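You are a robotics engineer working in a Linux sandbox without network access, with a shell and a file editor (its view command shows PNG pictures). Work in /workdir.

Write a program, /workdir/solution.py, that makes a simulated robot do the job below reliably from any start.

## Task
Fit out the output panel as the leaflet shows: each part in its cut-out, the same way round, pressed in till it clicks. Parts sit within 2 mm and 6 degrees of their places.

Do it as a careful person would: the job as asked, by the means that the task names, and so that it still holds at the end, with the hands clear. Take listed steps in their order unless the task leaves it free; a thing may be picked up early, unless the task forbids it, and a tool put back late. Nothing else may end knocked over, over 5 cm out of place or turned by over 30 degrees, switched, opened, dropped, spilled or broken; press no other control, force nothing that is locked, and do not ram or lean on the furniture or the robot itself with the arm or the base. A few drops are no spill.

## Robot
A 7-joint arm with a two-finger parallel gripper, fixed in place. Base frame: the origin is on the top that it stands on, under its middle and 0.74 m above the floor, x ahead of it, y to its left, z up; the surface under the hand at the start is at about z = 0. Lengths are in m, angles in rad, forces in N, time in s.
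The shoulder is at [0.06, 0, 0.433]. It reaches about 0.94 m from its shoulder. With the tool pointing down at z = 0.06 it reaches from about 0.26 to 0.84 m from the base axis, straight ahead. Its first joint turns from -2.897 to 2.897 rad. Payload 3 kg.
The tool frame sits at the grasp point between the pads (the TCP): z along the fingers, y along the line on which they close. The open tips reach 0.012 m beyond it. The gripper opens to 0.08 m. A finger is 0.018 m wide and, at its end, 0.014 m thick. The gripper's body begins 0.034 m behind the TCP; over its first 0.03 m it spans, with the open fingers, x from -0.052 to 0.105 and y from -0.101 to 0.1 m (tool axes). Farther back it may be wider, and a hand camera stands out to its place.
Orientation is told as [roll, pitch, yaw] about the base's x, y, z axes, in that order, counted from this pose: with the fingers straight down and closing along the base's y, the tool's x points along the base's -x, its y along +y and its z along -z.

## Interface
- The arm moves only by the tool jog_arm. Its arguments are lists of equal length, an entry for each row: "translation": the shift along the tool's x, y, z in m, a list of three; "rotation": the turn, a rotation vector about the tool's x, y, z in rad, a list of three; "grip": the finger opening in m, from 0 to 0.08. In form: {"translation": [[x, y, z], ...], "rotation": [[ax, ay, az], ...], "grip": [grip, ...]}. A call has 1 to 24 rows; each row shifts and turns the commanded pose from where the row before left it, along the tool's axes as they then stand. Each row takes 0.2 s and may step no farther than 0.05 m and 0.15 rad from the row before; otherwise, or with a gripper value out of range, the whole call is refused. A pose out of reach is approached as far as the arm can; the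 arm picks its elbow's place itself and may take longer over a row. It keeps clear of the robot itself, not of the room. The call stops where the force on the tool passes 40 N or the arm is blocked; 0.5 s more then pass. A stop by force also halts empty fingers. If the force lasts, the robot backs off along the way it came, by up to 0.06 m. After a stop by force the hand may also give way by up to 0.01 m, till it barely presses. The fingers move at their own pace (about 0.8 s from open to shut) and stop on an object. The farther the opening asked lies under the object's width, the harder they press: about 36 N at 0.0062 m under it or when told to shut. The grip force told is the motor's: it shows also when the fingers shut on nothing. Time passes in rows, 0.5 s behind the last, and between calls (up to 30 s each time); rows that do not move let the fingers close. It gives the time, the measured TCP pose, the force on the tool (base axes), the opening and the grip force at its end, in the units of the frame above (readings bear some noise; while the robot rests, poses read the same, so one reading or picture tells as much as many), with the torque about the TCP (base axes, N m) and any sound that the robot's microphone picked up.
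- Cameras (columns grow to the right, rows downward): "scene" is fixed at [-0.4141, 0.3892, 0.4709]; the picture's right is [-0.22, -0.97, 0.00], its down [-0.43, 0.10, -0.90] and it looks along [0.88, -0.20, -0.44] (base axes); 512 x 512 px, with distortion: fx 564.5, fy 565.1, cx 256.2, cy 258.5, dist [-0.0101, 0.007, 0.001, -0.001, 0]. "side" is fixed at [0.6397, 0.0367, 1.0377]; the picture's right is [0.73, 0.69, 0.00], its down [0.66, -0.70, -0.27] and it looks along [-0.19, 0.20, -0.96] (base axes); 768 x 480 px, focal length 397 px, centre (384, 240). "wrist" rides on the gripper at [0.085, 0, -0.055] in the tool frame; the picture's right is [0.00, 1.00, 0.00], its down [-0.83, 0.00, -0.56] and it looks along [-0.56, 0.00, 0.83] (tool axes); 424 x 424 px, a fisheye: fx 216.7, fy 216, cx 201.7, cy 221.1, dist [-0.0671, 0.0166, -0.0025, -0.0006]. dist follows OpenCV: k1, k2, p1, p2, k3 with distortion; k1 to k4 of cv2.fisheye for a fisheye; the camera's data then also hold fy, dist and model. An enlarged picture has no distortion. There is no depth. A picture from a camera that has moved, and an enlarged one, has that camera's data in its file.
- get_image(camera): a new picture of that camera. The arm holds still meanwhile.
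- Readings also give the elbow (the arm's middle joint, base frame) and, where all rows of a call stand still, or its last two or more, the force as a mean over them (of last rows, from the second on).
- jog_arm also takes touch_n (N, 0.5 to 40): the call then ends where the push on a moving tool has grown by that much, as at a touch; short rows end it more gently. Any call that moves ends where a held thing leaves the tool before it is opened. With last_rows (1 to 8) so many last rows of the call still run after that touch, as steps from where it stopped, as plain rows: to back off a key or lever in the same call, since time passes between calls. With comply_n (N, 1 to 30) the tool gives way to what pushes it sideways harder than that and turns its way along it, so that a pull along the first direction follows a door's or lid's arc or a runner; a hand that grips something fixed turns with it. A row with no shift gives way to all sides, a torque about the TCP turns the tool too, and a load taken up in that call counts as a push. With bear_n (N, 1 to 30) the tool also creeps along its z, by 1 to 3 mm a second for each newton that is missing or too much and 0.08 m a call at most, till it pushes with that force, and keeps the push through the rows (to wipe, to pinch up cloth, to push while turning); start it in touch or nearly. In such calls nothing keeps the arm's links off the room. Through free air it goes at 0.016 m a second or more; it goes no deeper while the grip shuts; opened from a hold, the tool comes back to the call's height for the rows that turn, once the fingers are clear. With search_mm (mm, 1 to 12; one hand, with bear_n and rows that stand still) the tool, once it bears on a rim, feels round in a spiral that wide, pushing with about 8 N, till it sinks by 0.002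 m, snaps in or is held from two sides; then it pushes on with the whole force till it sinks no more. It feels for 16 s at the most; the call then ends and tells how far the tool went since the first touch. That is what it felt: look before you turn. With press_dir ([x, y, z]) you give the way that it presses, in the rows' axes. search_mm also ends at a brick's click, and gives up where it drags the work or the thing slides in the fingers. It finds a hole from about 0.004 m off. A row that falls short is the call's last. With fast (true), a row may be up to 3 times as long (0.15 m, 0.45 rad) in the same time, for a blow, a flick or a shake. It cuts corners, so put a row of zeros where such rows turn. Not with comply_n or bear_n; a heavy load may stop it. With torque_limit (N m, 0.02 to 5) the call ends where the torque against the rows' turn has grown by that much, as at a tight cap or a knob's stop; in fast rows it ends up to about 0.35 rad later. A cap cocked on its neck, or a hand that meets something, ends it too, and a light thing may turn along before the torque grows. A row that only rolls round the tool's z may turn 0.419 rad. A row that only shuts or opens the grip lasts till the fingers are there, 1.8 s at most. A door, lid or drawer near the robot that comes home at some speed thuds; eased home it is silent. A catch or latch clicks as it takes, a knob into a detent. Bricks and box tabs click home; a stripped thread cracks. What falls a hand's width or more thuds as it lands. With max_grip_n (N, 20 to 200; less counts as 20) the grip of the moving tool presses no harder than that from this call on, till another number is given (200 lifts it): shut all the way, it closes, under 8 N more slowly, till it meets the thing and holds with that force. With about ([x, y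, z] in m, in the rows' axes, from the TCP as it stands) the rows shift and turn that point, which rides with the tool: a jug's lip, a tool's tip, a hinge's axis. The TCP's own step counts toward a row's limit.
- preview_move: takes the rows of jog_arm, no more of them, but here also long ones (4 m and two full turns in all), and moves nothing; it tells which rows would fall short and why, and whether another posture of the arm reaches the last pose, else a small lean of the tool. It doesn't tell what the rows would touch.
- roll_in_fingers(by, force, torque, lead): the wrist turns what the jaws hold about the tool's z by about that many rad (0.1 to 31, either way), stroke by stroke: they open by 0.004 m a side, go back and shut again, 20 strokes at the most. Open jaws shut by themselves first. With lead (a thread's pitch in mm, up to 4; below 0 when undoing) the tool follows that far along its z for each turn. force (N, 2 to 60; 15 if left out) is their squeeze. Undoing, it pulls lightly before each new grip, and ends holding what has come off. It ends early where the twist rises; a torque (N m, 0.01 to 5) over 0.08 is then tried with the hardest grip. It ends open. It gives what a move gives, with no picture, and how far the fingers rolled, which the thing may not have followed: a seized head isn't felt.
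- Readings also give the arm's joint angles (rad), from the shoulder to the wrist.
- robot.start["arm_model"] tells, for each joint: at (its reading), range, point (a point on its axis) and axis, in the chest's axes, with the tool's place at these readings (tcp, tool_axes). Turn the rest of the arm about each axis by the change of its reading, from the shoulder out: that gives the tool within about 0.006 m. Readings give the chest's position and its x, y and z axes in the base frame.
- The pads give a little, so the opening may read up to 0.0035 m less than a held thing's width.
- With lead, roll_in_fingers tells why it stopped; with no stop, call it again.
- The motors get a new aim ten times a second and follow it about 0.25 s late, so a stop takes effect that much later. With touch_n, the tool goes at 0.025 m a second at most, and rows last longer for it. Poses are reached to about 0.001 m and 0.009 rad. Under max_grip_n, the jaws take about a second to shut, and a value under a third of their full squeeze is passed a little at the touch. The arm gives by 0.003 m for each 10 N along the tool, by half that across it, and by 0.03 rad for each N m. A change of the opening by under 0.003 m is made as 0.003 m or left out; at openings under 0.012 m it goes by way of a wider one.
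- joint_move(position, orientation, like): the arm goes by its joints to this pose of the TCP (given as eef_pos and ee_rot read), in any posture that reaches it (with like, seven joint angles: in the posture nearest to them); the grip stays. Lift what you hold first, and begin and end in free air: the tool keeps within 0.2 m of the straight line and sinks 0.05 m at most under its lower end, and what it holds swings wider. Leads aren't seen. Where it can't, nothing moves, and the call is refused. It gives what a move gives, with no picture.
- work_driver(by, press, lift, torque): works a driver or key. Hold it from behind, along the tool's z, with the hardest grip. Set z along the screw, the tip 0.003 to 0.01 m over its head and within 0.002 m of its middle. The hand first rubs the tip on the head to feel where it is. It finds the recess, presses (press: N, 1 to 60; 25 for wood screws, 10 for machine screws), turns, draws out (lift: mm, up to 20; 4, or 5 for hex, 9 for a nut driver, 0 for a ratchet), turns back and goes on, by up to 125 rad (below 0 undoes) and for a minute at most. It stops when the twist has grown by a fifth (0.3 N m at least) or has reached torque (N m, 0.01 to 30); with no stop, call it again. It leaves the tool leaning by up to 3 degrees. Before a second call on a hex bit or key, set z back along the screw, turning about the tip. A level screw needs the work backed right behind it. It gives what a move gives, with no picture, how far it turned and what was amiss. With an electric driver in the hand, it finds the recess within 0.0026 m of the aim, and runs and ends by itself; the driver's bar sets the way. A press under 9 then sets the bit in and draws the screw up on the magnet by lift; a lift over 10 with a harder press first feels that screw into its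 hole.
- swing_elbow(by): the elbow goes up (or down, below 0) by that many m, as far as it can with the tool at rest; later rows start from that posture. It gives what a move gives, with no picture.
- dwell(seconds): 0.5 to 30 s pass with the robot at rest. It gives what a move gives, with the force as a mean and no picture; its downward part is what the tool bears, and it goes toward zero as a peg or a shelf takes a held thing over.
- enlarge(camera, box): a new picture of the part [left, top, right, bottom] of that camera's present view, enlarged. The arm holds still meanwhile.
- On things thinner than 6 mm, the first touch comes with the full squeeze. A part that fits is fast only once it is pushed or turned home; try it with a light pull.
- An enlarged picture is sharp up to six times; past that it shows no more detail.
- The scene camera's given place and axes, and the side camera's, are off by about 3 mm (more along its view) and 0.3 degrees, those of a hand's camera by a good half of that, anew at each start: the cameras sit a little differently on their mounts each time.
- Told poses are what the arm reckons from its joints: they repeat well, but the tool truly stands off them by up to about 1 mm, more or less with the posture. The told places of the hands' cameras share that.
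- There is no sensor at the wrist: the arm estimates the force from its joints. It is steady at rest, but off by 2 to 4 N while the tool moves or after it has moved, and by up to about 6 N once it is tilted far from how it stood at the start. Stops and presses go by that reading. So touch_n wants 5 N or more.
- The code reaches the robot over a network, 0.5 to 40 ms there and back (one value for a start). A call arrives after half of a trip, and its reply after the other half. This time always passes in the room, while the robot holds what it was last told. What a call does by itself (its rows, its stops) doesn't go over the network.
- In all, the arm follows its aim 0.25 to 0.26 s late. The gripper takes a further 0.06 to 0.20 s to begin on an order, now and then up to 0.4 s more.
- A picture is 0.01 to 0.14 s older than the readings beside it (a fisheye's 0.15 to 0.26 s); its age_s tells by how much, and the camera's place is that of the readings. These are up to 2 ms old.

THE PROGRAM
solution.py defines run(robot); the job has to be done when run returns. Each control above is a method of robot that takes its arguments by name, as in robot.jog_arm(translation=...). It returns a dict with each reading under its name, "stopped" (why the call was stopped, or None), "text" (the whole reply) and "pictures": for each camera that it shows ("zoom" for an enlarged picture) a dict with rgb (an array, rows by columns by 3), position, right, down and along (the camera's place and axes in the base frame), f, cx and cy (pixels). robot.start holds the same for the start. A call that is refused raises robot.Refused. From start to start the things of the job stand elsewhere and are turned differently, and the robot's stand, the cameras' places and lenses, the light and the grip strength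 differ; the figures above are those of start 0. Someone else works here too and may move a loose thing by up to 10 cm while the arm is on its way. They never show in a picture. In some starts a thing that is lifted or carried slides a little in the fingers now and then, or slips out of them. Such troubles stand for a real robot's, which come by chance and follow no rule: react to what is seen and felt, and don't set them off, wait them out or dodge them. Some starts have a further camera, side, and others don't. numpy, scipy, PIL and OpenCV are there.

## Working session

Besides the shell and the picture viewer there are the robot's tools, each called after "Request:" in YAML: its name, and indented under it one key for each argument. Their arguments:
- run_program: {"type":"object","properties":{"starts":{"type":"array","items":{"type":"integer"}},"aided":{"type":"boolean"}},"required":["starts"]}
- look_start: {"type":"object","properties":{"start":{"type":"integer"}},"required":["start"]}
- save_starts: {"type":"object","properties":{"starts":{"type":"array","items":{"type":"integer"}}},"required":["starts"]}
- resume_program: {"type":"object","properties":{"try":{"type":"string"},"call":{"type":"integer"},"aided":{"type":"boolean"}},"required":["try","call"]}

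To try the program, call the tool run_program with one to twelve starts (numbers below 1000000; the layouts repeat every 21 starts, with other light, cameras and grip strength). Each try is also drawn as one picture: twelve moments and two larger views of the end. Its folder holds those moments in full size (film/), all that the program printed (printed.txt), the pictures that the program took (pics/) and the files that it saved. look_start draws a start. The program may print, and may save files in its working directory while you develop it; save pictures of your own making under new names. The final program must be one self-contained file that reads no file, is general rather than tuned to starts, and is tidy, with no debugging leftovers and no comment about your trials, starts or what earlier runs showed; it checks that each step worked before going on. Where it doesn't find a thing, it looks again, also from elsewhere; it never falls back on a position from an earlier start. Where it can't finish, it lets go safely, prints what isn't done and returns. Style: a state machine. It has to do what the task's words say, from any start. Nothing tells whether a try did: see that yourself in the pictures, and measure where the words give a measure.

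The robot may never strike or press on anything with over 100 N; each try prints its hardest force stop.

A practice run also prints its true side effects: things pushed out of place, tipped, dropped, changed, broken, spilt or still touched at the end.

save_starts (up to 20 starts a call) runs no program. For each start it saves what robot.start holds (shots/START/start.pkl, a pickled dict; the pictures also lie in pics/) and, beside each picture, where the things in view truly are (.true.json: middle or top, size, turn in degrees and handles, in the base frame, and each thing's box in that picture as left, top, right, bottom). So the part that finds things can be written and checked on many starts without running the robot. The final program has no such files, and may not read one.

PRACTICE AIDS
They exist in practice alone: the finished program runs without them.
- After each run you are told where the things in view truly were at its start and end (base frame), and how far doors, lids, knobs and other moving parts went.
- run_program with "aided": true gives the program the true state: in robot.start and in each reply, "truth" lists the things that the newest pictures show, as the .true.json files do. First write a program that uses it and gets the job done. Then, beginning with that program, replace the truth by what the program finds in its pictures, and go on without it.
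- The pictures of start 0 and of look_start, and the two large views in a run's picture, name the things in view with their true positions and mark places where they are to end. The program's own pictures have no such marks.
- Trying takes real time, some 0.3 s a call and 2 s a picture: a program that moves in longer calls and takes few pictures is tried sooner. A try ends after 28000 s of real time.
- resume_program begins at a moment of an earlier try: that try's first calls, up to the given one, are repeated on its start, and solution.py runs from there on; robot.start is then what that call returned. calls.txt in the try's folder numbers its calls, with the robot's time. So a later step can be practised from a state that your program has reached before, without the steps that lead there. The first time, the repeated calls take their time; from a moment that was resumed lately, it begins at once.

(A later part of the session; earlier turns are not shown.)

```bash
cd /workdir; cat src/55_recognition.py
```

```text
# ---------------------------------------------------------------------------------------------
# Telling the parts by their colours and shapes
# ---------------------------------------------------------------------------------------------

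# Middle and spread of brightness, red over green and blue over green: logarithms against the panel.
COLOURS = [(BLACK, -1.75, 0.28, 0.00, 0.050, -0.01, 0.030), (BLACK, -1.20, 0.26, 0.02, 0.014, 0.015, 0.012),
           (WHITE, 0.18, 0.20, 0.02, 0.012, -0.04, 0.016),
           (RED, -1.10, 0.30, 1.45, 0.280, 0.01, 0.040), (RED, -0.55, 0.25, 0.85, 0.200, -0.015, 0.020),
           (BLUE, -1.05, 0.28, -0.57, 0.150, 0.52, 0.060), (BLUE, -0.50, 0.20, -0.40, 0.110, 0.46, 0.080),
           (GREEN, -1.10, 0.32, -1.14, 0.180, -0.68, 0.060), (GREEN, -0.65, 0.26, -0.75, 0.140, -0.53, 0.080),
           (METAL, -0.40, 0.45, 0.00, 0.050, -0.02, 0.030),
           (DISPLAY, -1.00, 0.28, 0.27, 0.110, 0.01, 0.015),
           (TABLE, -0.85, 0.32, -0.27, 0.038, -0.095, 0.018),
           (PALLET, -0.65, 0.33, -0.073, 0.014, 0.048, 0.015),
           (TRAY, -0.55, 0.30, 0.27, 0.018, -0.46, 0.035),
           (PANEL, -0.04, 0.17, 0.00, 0.009, 0.00, 0.010)]
RASTER = 140
SIGHT_LINES = sphere_points(300)


def render(view, scenery, depth=None, material=None):
    """Distance and material of what a view should show, on the raster; may add to earlier ones."""
    rays = view.rays((grid(np.arange(RASTER), np.arange(RASTER))[:, ::-1] + 0.5) * view.size / RASTER - 0.5)
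    depth = np.full(len(rays), np.inf) if depth is None else depth.copy()
    material = np.full(len(rays), UNKNOWN) if material is None else material.copy()
    for shape, pose in scenery:
        back = invert(pose)
        distance, found, _ = shape.cast(carry(back, view.eye), rays @ back[:3, :3].T)
        nearer = distance < depth
        depth[nearer], material[nearer] = distance[nearer], found[nearer]
    return depth, material


def coarse_picture(view):
    return cv2.resize(view.rgb.astype(np.float32), (RASTER, RASTER), interpolation=cv2.INTER_AREA).reshape(-1, 3)


def panel_colour(views, bench):
    return np.median(np.vstack([coarse_picture(view)[render(view, [*bench.scenery(), view.hand])[1] == PANEL]
                                for view in views]), 0)


class Evidence:
    """How far each pixel of a view speaks for each of the parts' materials against what is known."""

    def __init__(self, view, bench, without=()):
        self.view, self.place = view, tuple(view.eye)
        value = coarse_picture(view) / bench.white + 0.05
        red, green, blue = np.log(value).T
        features = np.array([(red + green + blue) / 3, red - green, blue - green])
        self.likelihood = np.zeros((UNKNOWN, RASTER * RASTER), np.float32)
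        for material, *numbers in COLOURS:
            middle, spread = np.reshape(numbers, (3, 2, 1)).transpose(1, 0, 2)
            spread = np.hypot(spread, 0.005 / value.min(1))
            self.likelihood[material] += (1 + np.sum(((features - middle) / spread) ** 2, 0) / 6) ** -4.5 / spread.prod(0)
        self.fixed = render(view, [*bench.scenery(without=bench.parts()), view.hand])
        scale = RASTER / view.size[0]
        lens = np.array([[view.focal[0], 0, view.middle[0] + 0.5], [0, view.focal[1], view.middle[1] + 0.5], [0, 0, 1 / scale]])
        self.projection = scale * lens @ invert(view.pose)[:3]
        self.weigh(bench.parts(without))

    def weigh(self, parts):
        """Sets the scores, taking these parts as known."""
        self.depth, expected = render(self.view, [(p.kind.shape, p.pose) for p in parts], *self.fixed)
        cell = self.view.size[0] / RASTER / self.view.focal[0] * np.median(np.minimum(self.depth, 1))
        patch = np.ones((2 * int(np.ceil(1.5 * MM / cell)) + 1,) * 2, np.uint8)
        about = np.array([cv2.dilate((expected == m).astype(np.uint8).reshape(RASTER, RASTER), patch).ravel()
                          for m in range(UNKNOWN + 1)])
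        about[[TABLE, TRAY]] = 1
        about[[BLACK, METAL, DISPLAY, PALLET, PANEL]] |= about[HOLE]
        known = (self.likelihood * about[:UNKNOWN]).max(0)
        own = self.likelihood[:PART_MATERIALS]
        best = own.max(0)
        scores = (own - known - 0.3 * (best - own)) / (best + known + 4)
        scores[:, about[UNKNOWN] > 0] = np.minimum(scores[:, about[UNKNOWN] > 0], 0) * 0.5
        scores[:, expected == UNKNOWN] = 0
        scores = scores.reshape(-1, RASTER, RASTER)
        scores = np.minimum(scores, cv2.morphologyEx(scores.max(0), cv2.MORPH_OPEN, np.ones((3, 3))))
        self.scores = np.pad(scores, ((0, 0), (1, 1), (1, 1))).reshape(PART_MATERIALS, -1)
        blind = (about[:PART_MATERIALS] & (expected == HOLE)).reshape(-1, RASTER, RASTER)
        self.blind = np.pad(blind, ((0, 0), (1, 1), (1, 1))).reshape(PART_MATERIALS, -1)
        self.depth = np.pad(self.depth.reshape(RASTER, RASTER), 1).ravel().astype(np.float32)

    def cells(self, poses, points):
        """Index of the raster cell for points (3 x m) at each pose; cells outside lie on a blank rim."""
        matrix = (self.projection @ poses).astype(np.float32)
        u, v, w = np.moveaxis(matrix[..., :3] @ points + matrix[..., 3:], -2, 0)
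        w = np.maximum(w, 1e-3)
        return (np.clip(v / w + 1, 0, RASTER + 1).astype(np.int32) * (RASTER + 2)
                + np.clip(u / w + 1, 0, RASTER + 1).astype(np.int32))


class Skin:
    """Points spread over a shape, and the area that each stands for along each line of sight."""

    def __init__(self, shape, count):
        size = np.ptp(shape.corners, axis=0)
        area = 2 * np.sum(size * np.roll(size, 1)) / count
        points, materials, normals = [], [], []
        for axis, sign in product(range(3), (1, -1)):
            share = int(round(np.prod(size) / size[axis] / area))
            spread = np.c_[np.full(share, sign), (np.arange(share) + 0.5) / share - 0.5,
                           (np.arange(share) * 0.618034 + 0.3) % 1 - 0.5]
            origins = shape.middle + np.roll(spread, axis, 1) * size
            directions = np.tile(-sign * np.eye(3)[axis], (share, 1))
            depth, material, normal = shape.cast(origins, directions)
            keep = np.isfinite(depth) & (np.abs(normal).argmax(1) == axis)
            points.append(origins[keep] + directions[keep] * depth[keep, None])
            materials.append(material[keep])
            normals.append(normal[keep] / np.abs(normal[keep, axis, None]))
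        points, self.materials, normals = (np.concatenate(a) for a in (points, materials, normals))
        hidden = np.array([shape.hides(shape.middle + line, points) for line in SIGHT_LINES])
        self.areas = (np.maximum(SIGHT_LINES @ normals.T, 0) * ~hidden * area / MM ** 2).astype(np.float32)
        self.points = points.T.astype(np.float32)
        self.middle = shape.middle

    def seen(self, poses, item):
        """For each pose, the raster cells of the points in one view and the areas that they show."""
        towards = item.view.eye - carry(poses, self.middle)
        sight = np.einsum('ni,nij->nj', unit(towards), poses[:, :3, :3])
        distance = length(towards)[:, None] - (sight @ (self.points - self.middle[:, None])) - 4 * MM
        cells = item.cells(poses, self.points)
        return cells, self.areas[(sight @ SIGHT_LINES.T).argmax(1)] * (distance < item.depth[cells])

    def borne_out(self, poses, evidence):
        """For each pose, the area in mm2 that a view bears out on average."""
        total = 0
        for item in evidence:
            cells, areas = self.seen(poses, item)
            total = total + np.einsum('nm,nm->n', areas, item.scores[self.materials, cells])
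        return total / len(evidence)

    def agreement(self, pose, evidence):
        """The area that a view bears out on average for one pose, and the area that it could."""
        total = 0
        for item in evidence:
            cells, areas = self.seen(pose[None], item)
            total += np.sum(areas * (1 - 0.8 * item.blind[self.materials, cells]))
        return self.borne_out(pose[None], evidence)[0], total / len(evidence)


@cache
def skin_of(kind, count):
    return Skin(kind.shape, count)


def unrest(poses, kind, pallet):
    """How far poses sink into the ground, or float over it, in mm."""
    on_pallet = invert(pallet) @ poses
    points = carry(on_pallet, skin_of(kind, 60).points.T)
    sunk = (ground_height(points, LOW_GROUND) - points[..., 2]).max(1)
    return np.maximum(sunk / MM - 1, 0) + 0.3 * np.maximum(-sunk / MM - 6, 0)


def search_poses(kind, seed, evidence, pallet, rng):
    """The few poses of a kind of part near a point that best fit the colours in the views."""
    middle = kind.shape.middle

    def merit(poses, count):
        return skin_of(kind, count).borne_out(poses, evidence) * (1 - 0.03 * np.minimum(unrest(poses, kind, pallet), 25))

    def climb(poses, rounds, count):
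        for keep, reach in rounds:
            poses = poses[np.argsort(-merit(poses, count))[:keep]]
            steps = rng.normal(size=(len(poses), 16, 6)) * np.repeat([reach * MM, 1.4 * reach * MM / kind.shape.radius], 3)
            steps *= rng.random(steps.shape) < 0.6
            steps[:, 0] = 0
            tried = nudge(poses[:, None], steps, carry(poses, middle)[:, None])
            poses = tried[np.arange(len(poses)), merit(tried.reshape(-1, 4, 4), count).reshape(-1, 16).argmax(1)]
        return poses[np.argsort(-merit(poses, count))]

    count = 300 if kind.round else 900
    turns = Rotation.random(count, random_state=rng).as_matrix()
    poses = make_pose(turns, seed + rng.normal(size=(count, 3)) * 3 * MM) @ shift(-middle)
    poses = climb(poses, ((30, 4), (24, 3), (16, 3), (12, 2), (8, 2), (6, 1.5), (4, 1)), 150)
    flips = shift(middle) @ make_pose(Rotation.create_group('O').as_matrix()) @ shift(-middle)
    poses = np.concatenate([poses[0] @ flips, poses[1:]])
    return climb(poses, ((14, 1.5), (12, 1.5), (10, 1), (8, 1), (8, 0.7), (8, 0.5)), 400)


def find_seeds(evidence, bench, low, high):
    """Points between two corners (on the pallet, mm) where the views agree on something unknown."""
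    axes = [np.arange(a, b, 3) for a, b in zip(low, high)]
    points = grid(*axes) * MM
    free = points[:, 2] > ground_height(points) + 2 * MM
    points = carry(bench.pallet, points)
    votes = {}
    for item in evidence:
        cells = item.cells(np.eye(4), points.T.astype(np.float32))
        seen = length(points - item.view.eye) < item.depth[cells]
        vote = np.where(seen, item.scores.max(0)[cells], np.nan)
        votes[item.place] = np.fmax(votes.get(item.place, vote), vote)
    votes = np.nan_to_num(np.array(list(votes.values())))
    solid = free & (np.sum(votes > 0.3, 0) >= 2) & (votes.min(0) > -0.3)
    density = gaussian_filter(solid.reshape([len(a) for a in axes]).astype(np.float32), 2.0, mode='constant')
    peaks = (density == maximum_filter(density, 9)) & (density > 0.12)
    seeds = []
    for index in sorted(np.flatnonzero(peaks), key=lambda i: -density.flat[i]):
        seed = points[index]
        for _ in range(3):
            seed = points[solid & (length(points - seed) < 20 * MM)].mean(0)
        if all(length(seed - other) > 15 * MM for other in seeds):
            seeds.append(seed)
    return seeds


def best_views(evidence, point):
    """Of the views from each place, the one that shows the surroundings of a point best."""
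    around = point + 25 * MM * sphere_points(12)
    chosen = {}
    for item in sorted(evidence, key=lambda e: e.view.pixel_size(point) / (0.01 + e.view.shows(around).mean()) ** 3):
        if item.view.contains(item.view.project(point)):
            chosen.setdefault(item.place, item)
    return list(chosen.values())


@dataclass
class Finding:
    """A guess at a part: the area in mm2 and the shares of area and edges that views bear out."""
    part: Part
    area: float
    agreement: float
    support: float

    @property
    def merit(self):
        return self.area * (self.support + 0.1)

    @property
    def convincing(self):
        return self.area > 90 and self.agreement > 0.4 and self.support > 0.42 and self.agreement + self.support > 1.0


def examine(seed, kinds, evidence, bench, rng):
    """The best guesses at what lies at a point."""
    views, findings = [item.view for item in evidence], []
    searched = {kind: search_poses(kind, seed, evidence, bench.pallet, rng) for kind in kinds}
    areas = {kind: skin_of(kind, 400).borne_out(poses, evidence) for kind, poses in searched.items()}
    for kind, poses in searched.items():
        tried = []
        for pose, area in zip(poses, areas[kind]):
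            same = any(pose[:3, 2] @ old[:3, 2] > 0.97 and (kind.round or abs(pose[:3, 0] @ old[:3, 0]) > 0.97)
                       for old in tried)
            if same or len(tried) == 4 or area < max(0.8 * areas[kind][0], 0.5 * max(a[0] for a in areas.values())):
                continue
            tried.append(pose)
            pose, support = fit_edges(views, kind.shape, pose, (2, 1.5, 1, 0.7), bench.scenery())
            area, shown = skin_of(kind, 400).agreement(pose, evidence)
            findings.append(Finding(Part(kind, pose), area, area / max(shown, 1), support))
    return findings


def mark_contrast(kind, pose, views, screens):
    """How clearly the marks that tell a part's facing stand out where this pose puts them."""
    rings = [ring for material, ring in kind.shape.marks if material == kind.cue]
    inner = carry(pose, np.vstack([(ring + ring.mean(0)) / 2 for ring in rings]))
    outer = carry(pose, np.vstack([(ring + np.roll(ring, -1, 0)) / 2
                                   + 1.6 * MM * unit(np.cross(np.roll(ring, -1, 0) - ring, Z)) for ring in rings]))
    steps = [sample(view.tones(1.0), view.project(inner)).mean() - sample(view.tones(1.0), view.project(outer)).mean()
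             for view in views if unit(view.eye - inner[0]) @ pose[:3, 2] > 0.3
             and view.shows(inner, [*screens, (kind.shape, pose)]).all()]
    return (1 if kind.cue == WHITE else -1) * np.mean(steps) if steps else 0.0


def settle_facing(part, views, screens):
    """Turns a part's pose about its axis to the way round that its marks show, if they do."""
    kind = part.kind
    if kind.cue is None:
        part.facing_known = True
        return
    poses = [fit_edges(views, kind.shape, part.pose @ make_pose(about_z(2 * np.pi * i / kind.turns)), (1, 0.7), screens)[0]
             for i in range(kind.turns)]
    contrasts = np.array([mark_contrast(kind, pose, views, screens) for pose in poses])
    second, first = np.sort(contrasts)[-2:]
    part.facing_known = first > 0.12 and first > 2 * second
    if part.facing_known:
        part.pose = poses[contrasts.argmax()]


def interpret(views, bench, middle, reach, rng):
    """Renews what is known of the loose parts within `reach` (x, y in mm) of a point on the pallet.

    Returns the parts found and the points at which something stays unexplained.
    """
    def on_pallet(point):
        return carry(invert(bench.pallet), point)[:2] / MM

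    def inside(part, border):
        return np.all(np.abs(on_pallet(part.centre) - on_pallet(middle)) < np.array(reach) - border)

    def plausible(guess):
        part = guess.part
        return (guess.convincing and part.kind in kinds and inside(part, 2) and bench.has_room(part)
                and unrest(part.pose[None], part.kind, bench.pallet)[0] < 3)

    if len({tuple(view.eye) for view in views}) < 2:
        return [], []
    doubted = [part for part in bench.loose if inside(part, 10)]
    bench.loose = [part for part in bench.loose if part not in doubted]
    evidence = [Evidence(view, bench) for view in views]
    found, examined = [], {}
    while True:
        kinds = [kind for kind in KINDS if bench.needed(kind) > sum(part.kind is kind for part in found)]
        seeds = find_seeds(evidence, bench, np.r_[on_pallet(middle) - reach, 3], np.r_[on_pallet(middle) + reach, 88])
        leaders = []
        for seed in seeds[:8] if kinds else ():
            if tuple(seed) not in examined:
                examined[tuple(seed)] = examine(seed, kinds, best_views(evidence, seed), bench, rng)
            leaders += sorted(filter(plausible, examined[tuple(seed)]), key=lambda guess: guess.merit)[-1:]
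        if not leaders:
            break
        part = max(leaders, key=lambda guess: guess.agreement + guess.support).part
        settle_facing(part, [item.view for item in best_views(evidence, part.centre)], bench.scenery())
        bench.add(part, keep=found)
        found.append(part)
        for item in evidence:
            item.weigh(bench.parts())
    for part in doubted:
        area, shown = skin_of(part.kind, 400).agreement(part.pose, evidence)
        if bench.missing(part.kind) and bench.has_room(part) and area >= 0.35 * shown:
            bench.add(part)
    return found, seeds


def find_in_hand(view, part, likely, bench):
    """The pose of a held part, at one of the `likely` poses or slid from there, and its edge support.

    One picture tells little of distance and slant, so a change in them has to earn its place.
    """
    kind, across, pads = part.kind, view.tool[:3, 1], carry(view.tool, 4 * MM * Z)
    sight = unit(np.cross(across, np.cross(pads - view.eye, across)))
    axes = np.c_[np.cross(across, sight), across, sight]

    def refined(guess, turns):
        return fit_edges([view], kind.shape, guess, (2.5, 1.5, 1, 0.6), (), (1, 1, 0, turns, turns, turns), axes)

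    def change(a, b):
        """How far the part has moved level and upright between two poses, and how far it has turned."""
        moved = carry(b @ invert(a), pads) - pads
        return length(moved[:2]), abs(moved[2]), angle_between(a[:3, 2], b[:3, 2]) if kind.round else pose_gap(a, b)[1]

    def merit(fit):
        return fit[1] - min(np.dot(change(pose, fit[0]), [0.035 / MM, 0.012 / MM, 0.009 / DEG]) for pose in likely)

    slides = np.arange(-14, 15, 2) * MM
    aside, away, swing = grid(slides, slides, np.arange(-36, 37, 9) * DEG).T
    steps = np.c_[np.c_[aside, 0 * aside, away] @ axes.T, np.outer(swing, across)]
    poses = nudge(likely[0], steps, pads)
    area = skin_of(kind, 400).borne_out(poses, [Evidence(view, bench, without=[part])])
    guesses = [*likely, *raised(likely[0], -np.arange(2, 11, 2) * MM)]
    for _ in range(5):
        guesses.append(poses[area.argmax()])
        area[length((steps - steps[area.argmax()]) * [1, 1, 1, 0.025, 0.025, 0.025]) < 5 * MM] = -np.inf
    fits = [refined(guess, turns) for guess in guesses for turns in (0, 1)]
    leader = max(fits, key=merit)[0]
    fits += [refined(shift(away * MM * sight) @ leader, turns) for away in (-4, -2, 2, 4) for turns in (0, 1)]
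    pose, support = max(fits, key=merit)
    polished = fit_edges([view], kind.shape, pose, (1, 0.7, 0.5))
    return polished if np.all(np.less(change(pose, polished[0]), (1.2 * MM, 1.2 * MM, 2.5 * DEG))) else (pose, support)
```

```bash
cd /workdir; cat src/60_arm.py
```

```text
# ---------------------------------------------------------------------------------------------
# Moving the arm and taking pictures
# ---------------------------------------------------------------------------------------------

TRAVEL_ROOM = 12 * MM
SEATING_FORCE = 15.0        # N, enough once a part has snapped in


def room_to_move(joints, bulk, obstacles):
    """For each posture, the least gap between the obstacles and the arm with `bulk` on its tool."""
    return np.minimum(clearance(bulk.at(tool_pose(joints)), obstacles), clearance(arm_boxes(joints), obstacles))


def joint_path(start, end):
    return np.linspace(start, end, int(length(end - start) / 0.02) + 2)


def routes(start, goal, bulk, obstacles):
    """Yields clear ways between two postures as lists of postures, the shortest first.

    Near an end that is tight itself a way may be as tight, and it may leave a box that the arm's
    own coarse boxes overlap at the outset.
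    """
    obstacles = obstacles.only([clearance(arm_boxes(start[None]), obstacles.only([i]))[0] > 0
                                for i in range(len(obstacles.halves))])
    ends = np.array([start, goal])
    end_room = room_to_move(ends, bulk, obstacles)

    def is_clear(path):
        needed = (end_room - 2 * MM + 0.04 * length(path[:, None] - ends)).min(1)
        return room_to_move(path, bulk, obstacles) >= np.minimum(needed, TRAVEL_ROOM)

    near = np.repeat(ends, 3, 0)
    lifted, cost = best_postures(raised(tool_pose(near), np.tile([0.04, 0.1, 0.2], 2)), near)
    tucked = [[heading, lean, 0, elbow, 0, wrist, end[6]]
              for heading in (*(ends[:, 0] + ends[:, 2]), -0.8, 0, 0.8) for end in ends
              for lean, elbow, wrist in ((0.1, 2.0, 1.0), (-0.2, 2.5, 0.85), (-0.6, 2.65, 1.1))]
    stops = np.vstack([lifted[np.isfinite(cost)], tucked])
    stops = np.vstack([ends, stops[is_clear(stops)]])
    costs = length(stops[:, None] - stops) + 0.3
    checked = set()
    for _ in range(150):
        before = dijkstra(costs, indices=1, return_predecessors=True)[1]
        if before[0] < 0:
            return
        way = [0]
        while way[-1] != 1:
            way.append(before[way[-1]])
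        for leg in zip(way, way[1:]):
            if leg not in checked and not is_clear(joint_path(*stops[list(leg)])).all():
                break
            checked.add(leg)
        else:
            yield stops[way[1:]]
            leg = tuple(way[:2])
        costs[leg] = costs[leg[::-1]] = np.inf


def pieces(start, end):
    """Postures that cut a move by joints into parts in which the tool stays near a straight line."""
    path = tool_pose(np.linspace(start, end, 13))[:, :3, 3]
    bulge = length(path - np.linspace(path[0], path[-1], 13)).max()
    sag = min(path[0, 2], path[-1, 2]) - path[:, 2].min()
    if bulge < 0.12 and sag < 0.03:
        return [end]
    return pieces(start, (start + end) / 2) + pieces((start + end) / 2, end)


class Arm:
    """The robot's controls in terms of poses.  `aim` is the pose last commanded."""

    def __init__(self, robot):
        self.robot = robot
        self.mount = np.eye(4)
        self.load = None
        self.snaps = 0
        self.read(robot.start)
        self.aim, self.grip = self.pose, FULL_OPENING
        self.lens = View(robot.start['pictures']['wrist'], self.mount, self.opening)

    def read(self, reply):
        self.reply = reply
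        self.pose = make_pose(Rotation.from_euler('xyz', reply['ee_rot']).as_matrix() @ TOOL_DOWN, reply['eef_pos'])
        self.joints = np.array(reply['joint angles'])
        self.opening = reply['opening']
        self.force = np.array(reply['wrist_force'])
        self.snaps += any(sound in str(reply.get('heard')) for sound in ('snap', 'click'))

    @property
    def bulk(self):
        """The hand and what it holds, in the tool's frame."""
        return Boxes.join([HAND_BOXES, finger_boxes(self.opening)] + ([self.load] if self.load else []))

    def line(self, goal, step=0.02, **options):
        """Moves the tool along a straight line; tells whether it got to the end."""
        distance, angle = pose_gap(self.aim, goal)
        count = int(max(1, np.ceil(distance / step), np.ceil(angle / 0.1)))
        twist = turn_vector(self.aim[:3, :3].T @ goal[:3, :3]) / count
        stride = (goal[:3, 3] - self.aim[:3, 3]) / count
        shifts = (stride @ (self.aim[:3, :3] @ turn(np.outer(np.arange(count), twist)))).tolist()
        for first in range(0, count, 24):
            rows = shifts[first:first + 24]
            self.read(self.robot.jog_arm(translation=rows, rotation=[twist.tolist()] * len(rows),
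                                         grip=[self.grip] * len(rows), **options))
            if self.reply['stopped'] or 'out of reach' in self.reply['text']:
                self.aim = self.pose
                return False
        self.aim = goal
        return True

    def set_grip(self, opening, **options):
        self.grip = float(np.clip(opening, 0, FULL_OPENING))
        self.read(self.robot.jog_arm(translation=[[0, 0, 0]], rotation=[[0, 0, 0]], grip=[self.grip], **options))

    def feel_for_hole(self):
        """Bears down lightly and feels round till what the hand holds sinks in."""
        self.read(self.robot.jog_arm(translation=[[0, 0, 0]] * 2, rotation=[[0, 0, 0]] * 2, grip=[self.grip] * 2,
                                     bear_n=10, search_mm=4, press_dir=(-self.pose[2, :3]).tolist()))
        self.aim = self.pose

    def push_down(self, lowest, force, wobble=0.0):
        """Goes down in small steps till the tool is at the lowest height or bears with the force.

        The arm bends aside under load, which would jam a part, so the aim goes with any side force.
        """
        spot, snaps, depth, aside = self.aim, self.snaps, 1.5 * MM, np.zeros(3)
        going = self.line(raised(spot, -depth))
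        idle = self.force
        for step in range(40):
            load, left = self.force - idle, self.pose[2, 3] - lowest
            enough = min(force, 37 - idle[2], SEATING_FORCE if self.snaps > snaps else np.inf)
            if not going or left < 0.5 * MM or load[2] > enough:
                return
            touching = length(load) > 4
            aside += touching * 0.15 * MM * load + 0.3 * (spot - self.pose)[:3, 3]
            aside = np.clip(aside * (1 - Z), -4 * MM, 4 * MM)
            depth += min(1.1 * MM if touching else 2 * MM, left)
            going = self.line(shift(aside + touching * wobble * about_z(2.4 * step) @ X - depth * Z) @ spot)

    def ease_off(self):
        """Takes the load off the tool where it stands."""
        if pose_gap(self.aim, self.pose)[0] > 1 * MM:
            self.line(make_pose(self.aim[:3, :3], self.pose[:3, 3]))

    def settle(self):
        self.read(self.robot.dwell(seconds=0.5))

    def swing(self, joints):
        """Moves by joints, in halves where the robot finds no way at once; tells whether it got there."""
        ahead = pieces(self.joints, joints)
        while ahead:
            goal = tool_pose(ahead[0])
            angles = Rotation.from_matrix(goal[:3, :3] @ TOOL_DOWN).as_euler('xyz')
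            try:
                self.read(self.robot.joint_move(position=goal[:3, 3].tolist(), orientation=angles.tolist(),
                                                like=ahead[0].tolist()))
            except self.robot.Refused:
                if length(ahead[0] - self.joints) < 0.3 or len(ahead) > 12:
                    return False
                ahead.insert(0, (self.joints + ahead[0]) / 2)
                continue
            self.aim = self.pose if self.reply['stopped'] else goal
            if self.reply['stopped']:
                return False
            ahead.pop(0)
        return True

    def travel(self, joints, obstacles):
        """Goes to a posture round the obstacles; tells whether the arm got there."""
        for attempt in range(3):
            way = next(islice(routes(self.joints, joints, self.bulk, obstacles), attempt, None), None)
            if way is None:
                return False
            if all(self.swing(posture) for posture in way):
                return True
            if self.reply['stopped']:
                return False
        return False

    def overview(self):
        """The whole picture of the hand's camera."""
        self.settle()
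        return View(self.robot.get_image(camera='wrist')['pictures']['wrist'], self.mount, self.opening)

    def close_up(self, point, radius):
        """An enlarged picture of a ball round a point."""
        self.lens.pose = self.pose @ CAMERA_IN_TOOL @ self.mount
        ball = carry(invert(self.lens.pose), point + radius * sphere_points(60))
        plane = np.clip(ball[:, :2] / np.maximum(ball[:, 2:], 1e-3), -1.7, 1.7)
        frame = grid(*np.linspace(plane.min(0), plane.max(0), 7).T, [1.0])
        u, v = self.lens.project(carry(self.lens.pose, frame)).T.reshape(2, 7, 7) + 0.5
        low, high = np.array([u[0].max(), v[:, 0].max()]), np.array([u[-1].min(), v[:, -1].min()])
        half = np.maximum((high - low) / 2, 16)
        middle = np.clip((low + high) / 2, half, self.lens.size - half)
        box = [int(round(edge)) for edge in (*(middle - half), *(middle + half))]
        return View(self.robot.enlarge(camera='wrist', box=box)['pictures']['zoom'], self.mount, self.opening)

    def look_round(self, bench, spots, radius, distance, slants):
        """Close-ups of the spots from as many places as there are slants, well apart."""
        spots = np.array(spots)
        target = spots.mean(0)
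        azimuth, slant, far = grid(np.arange(0, 360, 15) * DEG, np.array([5, 20, 35, 48, 60]) * DEG, [1, 1.3, 1.7]).T
        level = about_z(azimuth) @ TOOL_DOWN
        sight = (level @ about_y(-slant))[:, :, 2]
        eyes = target - (distance * far)[:, None] * sight
        over_fingers = max(0, (length(spots - target).max() + radius) / distance - 0.3)
        axes = level @ about_y(CAMERA_SLANT - slant - 0.8 * over_fingers) @ CAMERA_IN_TOOL[:3, :3]
        joints, cost = best_postures(make_pose(axes, eyes) @ invert(CAMERA_IN_TOOL))
        obstacles = bench.obstacles()
        cost = 0.25 * cost + 0.8 * (far - 1)
        cost[room_to_move(joints, self.bulk, obstacles) < 1.5 * TRAVEL_ROOM] = np.inf
        ring = (0.7 if len(spots) > 1 else 0.25) * radius * np.array([X, Y, -X, -Y, 0 * Z])
        in_sight = bench.in_sight(eyes, (spots[:, None] + ring).reshape(-1, 3))
        wanted, apart = np.ones(in_sight.shape[1]), np.full(len(cost), 55 * DEG)
        views, slants = [], list(slants)
        for _ in range(len(slants) + 4):
            total = (cost + 0.05 * length(joints - self.joints) + 0.7 * np.abs(slant - slants[0] * DEG)
                     - 1.3 * apart - 2.5 * in_sight @ wanted / wanted.sum())
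            best = total.argmin()
            if not np.isfinite(total[best]):
                break
            cost[best] = np.inf
            if self.travel(joints[best], obstacles):
                self.settle()
                views += [self.close_up(spot, radius) for spot in spots]
                apart = np.minimum(apart, angle_between(sight, sight[best]))
                wanted[in_sight[best]] *= 0.4
                slants.pop(0)
                if not slants:
                    break
        return views
```

```bash
cd /workdir; cat src/70_planning.py
```

```text
# ---------------------------------------------------------------------------------------------
# Planning how to take a part and where to put it
# ---------------------------------------------------------------------------------------------

FINGER_ROOM, HAND_ROOM, ARM_ROOM = 1.5 * MM, 4 * MM, 8 * MM
LANE = 60 * MM
STEP_COST = 10.0        # what one more pick counts for, against the comfort of a grasp


@dataclass
class Grasps:
    """Tool poses in a part's frame; the pads meet `widths` and must open past `spans`."""
    poses: np.ndarray
    widths: np.ndarray
    spans: np.ndarray
    costs: np.ndarray

    def __getitem__(self, which):
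        return Grasps(self.poses[which], self.widths[which], self.spans[which], self.costs[which])


def collect_grasps(kind, spots, angles, depths):
    """Grasps round spots given as (frame with y across the jaws, width, span, cost, highest pad corner)."""
    angle, depth = grid(angles, depths).T
    around = make_pose(about_y(angle) @ TOOL_DOWN) @ shift(np.outer(depth - FINGERTIP, Z))
    pad = np.array([[x, 0, z] for x in (-9, 9) for z in (-7, 12)]) * MM
    found = []
    for frame, width, span, cost, ceiling in spots:
        poses = frame @ around
        keep = ((carry(poses, pad)[..., 2].max(1) < ceiling)
                & (carry(invert(poses), kind.shape.corners)[..., 2].min(1) > -30 * MM))
        same = np.ones(keep.sum())
        found.append((poses[keep], width * same, span * same, cost + np.maximum(9 - depth[keep] / MM, 0) ** 2 / 14))
    return Grasps(*(np.concatenate(column) for column in zip(*found)))


def sides(kind):
    """For each way across a part: the turn about its axis, the body's and the flange's measures."""
    for degrees in range(0, 360, 15 if kind.round else 90):
        order = -1 if degrees % 180 else 1
        yield make_pose(about_z(degrees * DEG)), *(np.resize(size, 2)[::order] * MM for size in (kind.body, kind.flange))


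@cache
def any_grasps(kind):
    """Grasps across the flange, across the body and from face to foot."""
    band, spots = (kind.neck + kind.face) / 2 * MM, []
    for spin, body, flange in sides(kind):
        for along in [0] if kind.round else np.linspace(-1, 1, 5) * (flange[0] / 2 - 5 * MM):
            spots.append((spin @ shift([along, 0, band]), flange[1], flange[1], 0.6 * kind.round + 25 * abs(along), np.inf))
        for along in [0] if kind.round else np.linspace(-1, 1, 3) * (body[0] / 2 - 6 * MM):
            for height, cost in ((7, 0.3), (11, 0.0), (15, 0.0)):
                spots.append((spin @ shift([along, 0, height * MM]), body[1], flange[1], cost + 25 * abs(along),
                              (kind.neck - 1.5) * MM))
    offsets = [np.linspace(-1, 1, 3) * (3 if kind.round else side / 2 - 6) * MM for side in np.resize(kind.body, 2)]
    for flip, x, y in product((1, -1), *offsets):
        spots.append((make_pose(turn(flip * np.pi / 2 * X), [x, y, kind.height / 2 * MM]), kind.height * MM,
                      kind.height * MM, (400 if kind.round else 25) * np.hypot(x, y) + 6 * np.isfinite(kind.ledge), np.inf))
    return collect_grasps(kind, spots, np.arange(0, 360, 5) * DEG, np.array([3, 5, 8, 11]) * MM)


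@cache
def top_grasps(kind):
    """Grasps across the middle of the flange from above, for fitting."""
    band = (kind.neck + kind.face) / 2 * MM
    spots = [(spin @ shift(band * Z), flange[1], flange[1], 0.0, np.inf) for spin, _, flange in sides(kind)]
    return collect_grasps(kind, spots, np.array([0, -8, 8, -16, 16]) * DEG, np.array([9, 6]) * MM)


def hand_room(tools, spans, gap, obstacles):
    """By how much the opening fingers and the hand keep more than their least room from obstacles."""
    room = clearance(finger_boxes(spans, gap).at(tools), obstacles, 8 * MM) - FINGER_ROOM
    rest = room > 0
    room[rest] = np.minimum(room[rest], (clearance(HAND_BOXES.at(tools[rest]), obstacles) - HAND_ROOM) / 2)
    return room


@dataclass
class Station:
    """A tool pose at the work, the straight lane to it, and the posture at the lane's mouth."""
    tool: np.ndarray
    mouth: np.ndarray
    joints: np.ndarray
    opening: float
    cost: float


def stations(tools, spans, obstacles, gaps, lanes=3, limit=None, costs=0.0):
    """Where the hand has room and the arm reaches: the index of each such tool pose and its station."""
    spans, costs = np.broadcast_to(spans, len(tools)), costs + np.zeros(len(tools))
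    best, openings, mouths = np.full(len(tools), np.inf), spans.copy(), tools.copy()
    across, ahead = tools[:, :3, 1], tools[:, :3, 2]
    rising = unit(Z - across * across[:, 2:])
    level = np.cross(across, rising)
    ways = [rising, -ahead, unit(0.15 * rising - level * np.sign(np.sum(level * ahead, 1))[:, None])]
    index = np.flatnonzero(np.isfinite(costs))
    for gap in sorted(gaps):
        room = hand_room(tools[index], spans[index], gap, obstacles)
        index, room = index[room > 0], room[room > 0]
        cost = 1.5 * np.maximum(1 - room / (3 * MM), 0) + max(6 - gap / MM, 0) ** 2 / 10
        better = cost <= best[index]
        best[index[better]], openings[index[better]] = cost[better], spans[index[better]] + 2 * gap
    index = np.flatnonzero(np.isfinite(best))
    joints, effort = best_postures(tools[index])
    best[index] += costs[index] + 0.5 * effort
    keep = np.isfinite(effort) & (clearance(arm_boxes(joints), obstacles) > ARM_ROOM)
    order = np.argsort(best[index[keep]])[:limit]
    index, joints = index[keep][order], joints[keep][order]
    found = []
    for number, way in enumerate(ways[:lanes]):
        clear = np.ones(len(index), bool)
        for distance in (8 * MM, 20 * MM, 38 * MM, LANE):
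            mouths[index] = shift(distance * way[index]) @ tools[index]
            clear &= hand_room(mouths[index], openings[index], 0, obstacles) > 0
        entry = best_postures(mouths[index], joints)[0]
        clear &= (length(entry - joints) < 0.9) & (room_to_move(entry, HAND_BOXES, obstacles) > ARM_ROOM)
        found += [(i, Station(tools[i], mouths[i].copy(), q, openings[i], best[i] + 0.3 * number))
                  for i, q in zip(index[clear], entry[clear])]
        index, joints = index[~clear], joints[~clear]
    return sorted(found, key=lambda item: item[1].cost)


@dataclass
class Placing:
    """Where a held part is to be let go: in a slot or, if there is none, at a better place."""
    station: Station
    goal: np.ndarray
    slot: Slot = None


@dataclass
class Move:
    """How a part is taken and where it goes; `grasp` holds just one."""
    grasp: Grasps
    pick: Station
    placing: Placing

    @property
    def cost(self):
        return self.pick.cost + self.placing.station.cost


def plan_seating(part, grasp, slot, bench):
    """The best way to set a part that is held by this grasp into its cut-out, or None."""
    kind = part.kind
    yaws = np.arange(24) * 15 * DEG if kind.round else np.arange(kind.turns if kind.cue is None else 1) * np.pi
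    seats = bench.pallet @ slot.seat @ make_pose(about_z(yaws))
    short_of_seat = np.arange(7, kind.neck - 7, 1.5) * MM
    goals = raised(seats[:, None], short_of_seat).reshape(-1, 4, 4)
    tools = goals @ grasp.poses[0]
    costs = (np.tile(80 * short_of_seat, len(seats)) + 0.2 * angle_between(goals[:, :3, 0], part.pose[:3, 0])
             + bench.staleness(tools))
    options = stations(tools, grasp.spans, bench.obstacles(without=[part]), [3.5 * MM], 1, costs=costs)
    return next((Placing(station, goals[i], slot) for i, station in options), None)


def plan_fitting(part, slot, bench):
    """The best way to take an upright part from above and set it into its cut-out, or None."""
    grasps = top_grasps(part.kind)
    tools = part.pose @ grasps.poses
    picks = stations(tools, grasps.spans, bench.obstacles(without=[part]), (6 * MM, 3.5 * MM, 2 * MM), 1,
                     costs=grasps.costs + 6 * angle_between(tools[:, :3, 2], -Z) + bench.staleness(tools))
    moves = [Move(grasps[[i]], pick, plan_seating(part, grasps[[i]], slot, bench)) for i, pick in picks[:8]]
    return min((move for move in moves if move.placing), key=lambda move: move.cost, default=None)


def resting_spots(part, bench):
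    """Level places for a part, how cramped or out of the way each is, and which lie in the open."""
    points = grid(np.arange(-240, 341, 30), [-265, -235, -200, -165, -140, -104, -75, -20, 25, 75]) * MM
    disc = sphere_points(300)[:, :2]
    foot = np.hypot(*np.resize(part.kind.body, 2)) / (2.8 if part.kind.round else 2)
    heights = ground_height(points[:, None] + disc * (foot + 4) * MM)
    points = np.c_[points, heights[:, 0]][(np.ptp(heights, axis=1) == 0) & (heights[:, 0] < 30 * MM)]
    spots = carry(bench.pallet, points)
    overhead = clearance(Boxes.of(((-1, 1), (-1, 1), (160, 161))).at(shift(spots)), bench.obstacles([part]), 0.11)
    beside = np.min([length(spots - other.centre) - other.kind.shape.radius for other in bench.parts([part])]
                    + [np.ones(len(spots))], 0) - part.kind.shape.radius
    walled = ground_height(points[:, None, :2] + disc * 40 * MM).max(1) > points[:, 2] + 10 * MM
    in_the_open = (ground_height(points[:, None, :2] + disc * 105 * MM).max(1) == 0) & (beside > 50 * MM)
    costs = (20 * (0.11 - overhead) + 30 * np.maximum(0.06 - beside, 0) + 0.7 * walled + length(points[:, :2])
             + 12 * np.maximum(np.abs(length((spots - SHOULDER)[:, :2]) - 0.5) - 0.07, 0))
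    order = np.argsort(costs)
    order = order[beside[order] > 20 * MM]
    raised_up = points[order, 2] > 0
    best = np.r_[order[in_the_open[order]][:5], order[raised_up][:9], order[~in_the_open[order] & ~raised_up][:4]]
    return spots[best], costs[best], in_the_open[best]


def ways_up(part, grasps):
    """Ways to put a held part down: the grasp's index, the direction that is up in the part's frame,
    and a cost for the picks that it then still needs."""
    index = np.arange(len(grasps.poses))
    across = grasps.poses[:, :3, 1]
    lateral = index[np.abs(across[:, 2]) < 0.6]
    leans = [(0, 0)] + [(sign * lean, cost) for sign in (1, -1) for lean, cost in ((4, 1.2), (8, 4 if part.kind.round else 2), (90, STEP_COST))]
    if not part.kind.round:
        leans += [(15, 5), (-15, 5)]
    picks_left = 1.2 + (part.tilt > 60 * DEG) + (part.tilt > 110 * DEG)
    ways = [(lateral, turn(across[lateral] * lean * DEG) @ Z, cost) for lean, cost in leans
            if cost < STEP_COST or part.tilt > 110 * DEG]
    ways.append((index, np.tile(part.pose[2, :3], (len(index), 1)), STEP_COST * picks_left))
    return (np.concatenate([way[0] for way in ways]), np.vstack([way[1] for way in ways]),
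            np.concatenate([np.full(len(way[0]), way[2]) for way in ways]))


def standing(kind, ups):
    """Poses of a part with its lowest corner at height 0 and its middle over the origin."""
    axis = unit(np.cross(ups, Z) + 1e-9 * X)
    poses = make_pose(turn(axis * angle_between(ups, Z)[:, None])) @ shift(-kind.shape.middle)
    return raised(poses, -carry(poses, kind.shape.corners)[..., 2].min(1))


def plan_placing(part, grasps, costs, bench):
    """Which of the grasps to use, and where to put the part down with it (None if there is no way)."""
    obstacles = bench.obstacles(without=[part])
    spots, spot_costs, in_the_open = resting_spots(part, bench)
    yaws = np.arange(0, 360, 22.5) * DEG
    grounds = make_pose(about_z(yaws), spots[:, None]).reshape(-1, 4, 4)
    index, ups, total = ways_up(part, grasps)
    poses = standing(part.kind, ups)
    floor = Boxes.of(((-900, 900), (-900, 900), (-200, 0)))
    fingers = finger_boxes(grasps.spans[index], 4 * MM).at(poses @ grasps.poses[index])
    drop = np.maximum(FINGER_ROOM + 0.5 * MM - clearance(fingers, floor), 0)
    poses = raised(poses, drop)
    tools = poses @ grasps.poses[index]
    low = clearance(HAND_BOXES.at(tools), floor)
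    total = (total + costs[index] + 200 * np.maximum(2 * HAND_ROOM - low, 0) + 1000 * drop
             + angle_between(tools[:, :3, 2], -Z) ** 2)
    possible = (low > -16 * MM) & (drop < np.where(ups[:, 2] > 0.9, 0.5 * MM, 8 * MM))
    found, failed = [], []
    for k in np.flatnonzero(possible)[np.argsort(total[possible])]:
        if len(found) == 3 or len(failed) == 40 or any(total[k] > placing.station.cost for _, placing in found):
            break
        if any(length(tools[k, 2] - other) < 0.003 for other in failed):
            continue
        place_costs = total[k] + np.repeat(spot_costs + 5 * ~in_the_open * (ups[k, 2] < 0.9), len(yaws))
        place_costs += 1.5 * np.maximum((grounds @ poses[k])[:, :3, 2] @ unit((spots[0] - SHOULDER) * (1 - Z)), 0)
        place_costs += bench.staleness(grounds @ tools[k])
        options = stations(grounds @ tools[k], grasps.spans[index[k]], obstacles, [4 * MM], 1, 20, place_costs)
        found += [(index[k], Placing(station, grounds[j] @ poses[k])) for j, station in options[:1]]
        failed += [] if options else [tools[k, 2]]
    return min(found, key=lambda item: item[1].station.cost, default=(0, None))


def plan_transfer(part, bench, slack=0.0):
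    """The best way to stand a part up or, failing that, to get it nearer to that; or None.

    Where the hand cannot come square to the part it comes twisted, and the jaws turn the part.
    With `slack` the fingers may come that much nearer to things than usual.
    """
    grasps, obstacles = any_grasps(part.kind), bench.obstacles(without=[part]).grown(-slack)
    tools = part.pose @ grasps.poses
    downward = (tools[:, 2, 2] < -0.3) & (np.abs(tools[:, 2, 1]) < 0.8)
    grasps, tools, moves = grasps[downward], tools[downward], []
    spots = carry(tools, 5 * MM * Z)
    levelling = unit(np.cross(Z, tools[:, :3, 1])) * np.clip(tools[:, 2, 1:2], -7 * DEG, 7 * DEG)
    for degrees, levelled in [(0, 0)] + [(degrees, 1) for degrees in (0, 15, -15, 30, -30, 45, -45)]:
        penalty = 0.35 * abs(degrees) + levelled
        if any(move.cost < penalty + 5 for move in moves):
            break
        twisted = nudge(tools, np.c_[0 * levelling, levelled * levelling], spots)
        twisted = nudge(twisted, np.r_[0, 0, 0, 0, 0, degrees * DEG], spots)
        spans = 2 * np.abs(carry(invert(twisted) @ part.pose, part.kind.shape.corners)[..., 1]).max(1)
        fits = np.flatnonzero(spans < FULL_OPENING - 12 * MM)
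        costs = grasps.costs[fits] + penalty + bench.staleness(twisted[fits])
        picks = stations(twisted[fits], spans[fits], obstacles, (6 * MM, 3.5 * MM, 2 * MM), costs=costs)
        chosen = grasps[fits[[i for i, _ in picks]]]
        i, placing = plan_placing(part, chosen, np.array([pick.cost for _, pick in picks]), bench) if picks else (0, None)
        if placing:
            placing.station.cost -= picks[i][1].cost
            moves.append(Move(chosen[[i]], picks[i][1], placing))
    return min(moves, key=lambda move: move.cost, default=None)


def plan_move(part, slot, bench):
    """The next move for a part: into the slot if it is ready for that, else a step towards it."""
    ready = part.kind is slot.kind and part.tilt < 5 * DEG and part.facing_known
    return (ready and plan_fitting(part, slot, bench) or plan_transfer(part, bench)
            or plan_transfer(part, bench, 1.2 * MM) or plan_transfer(part, bench, 2.2 * MM))
```

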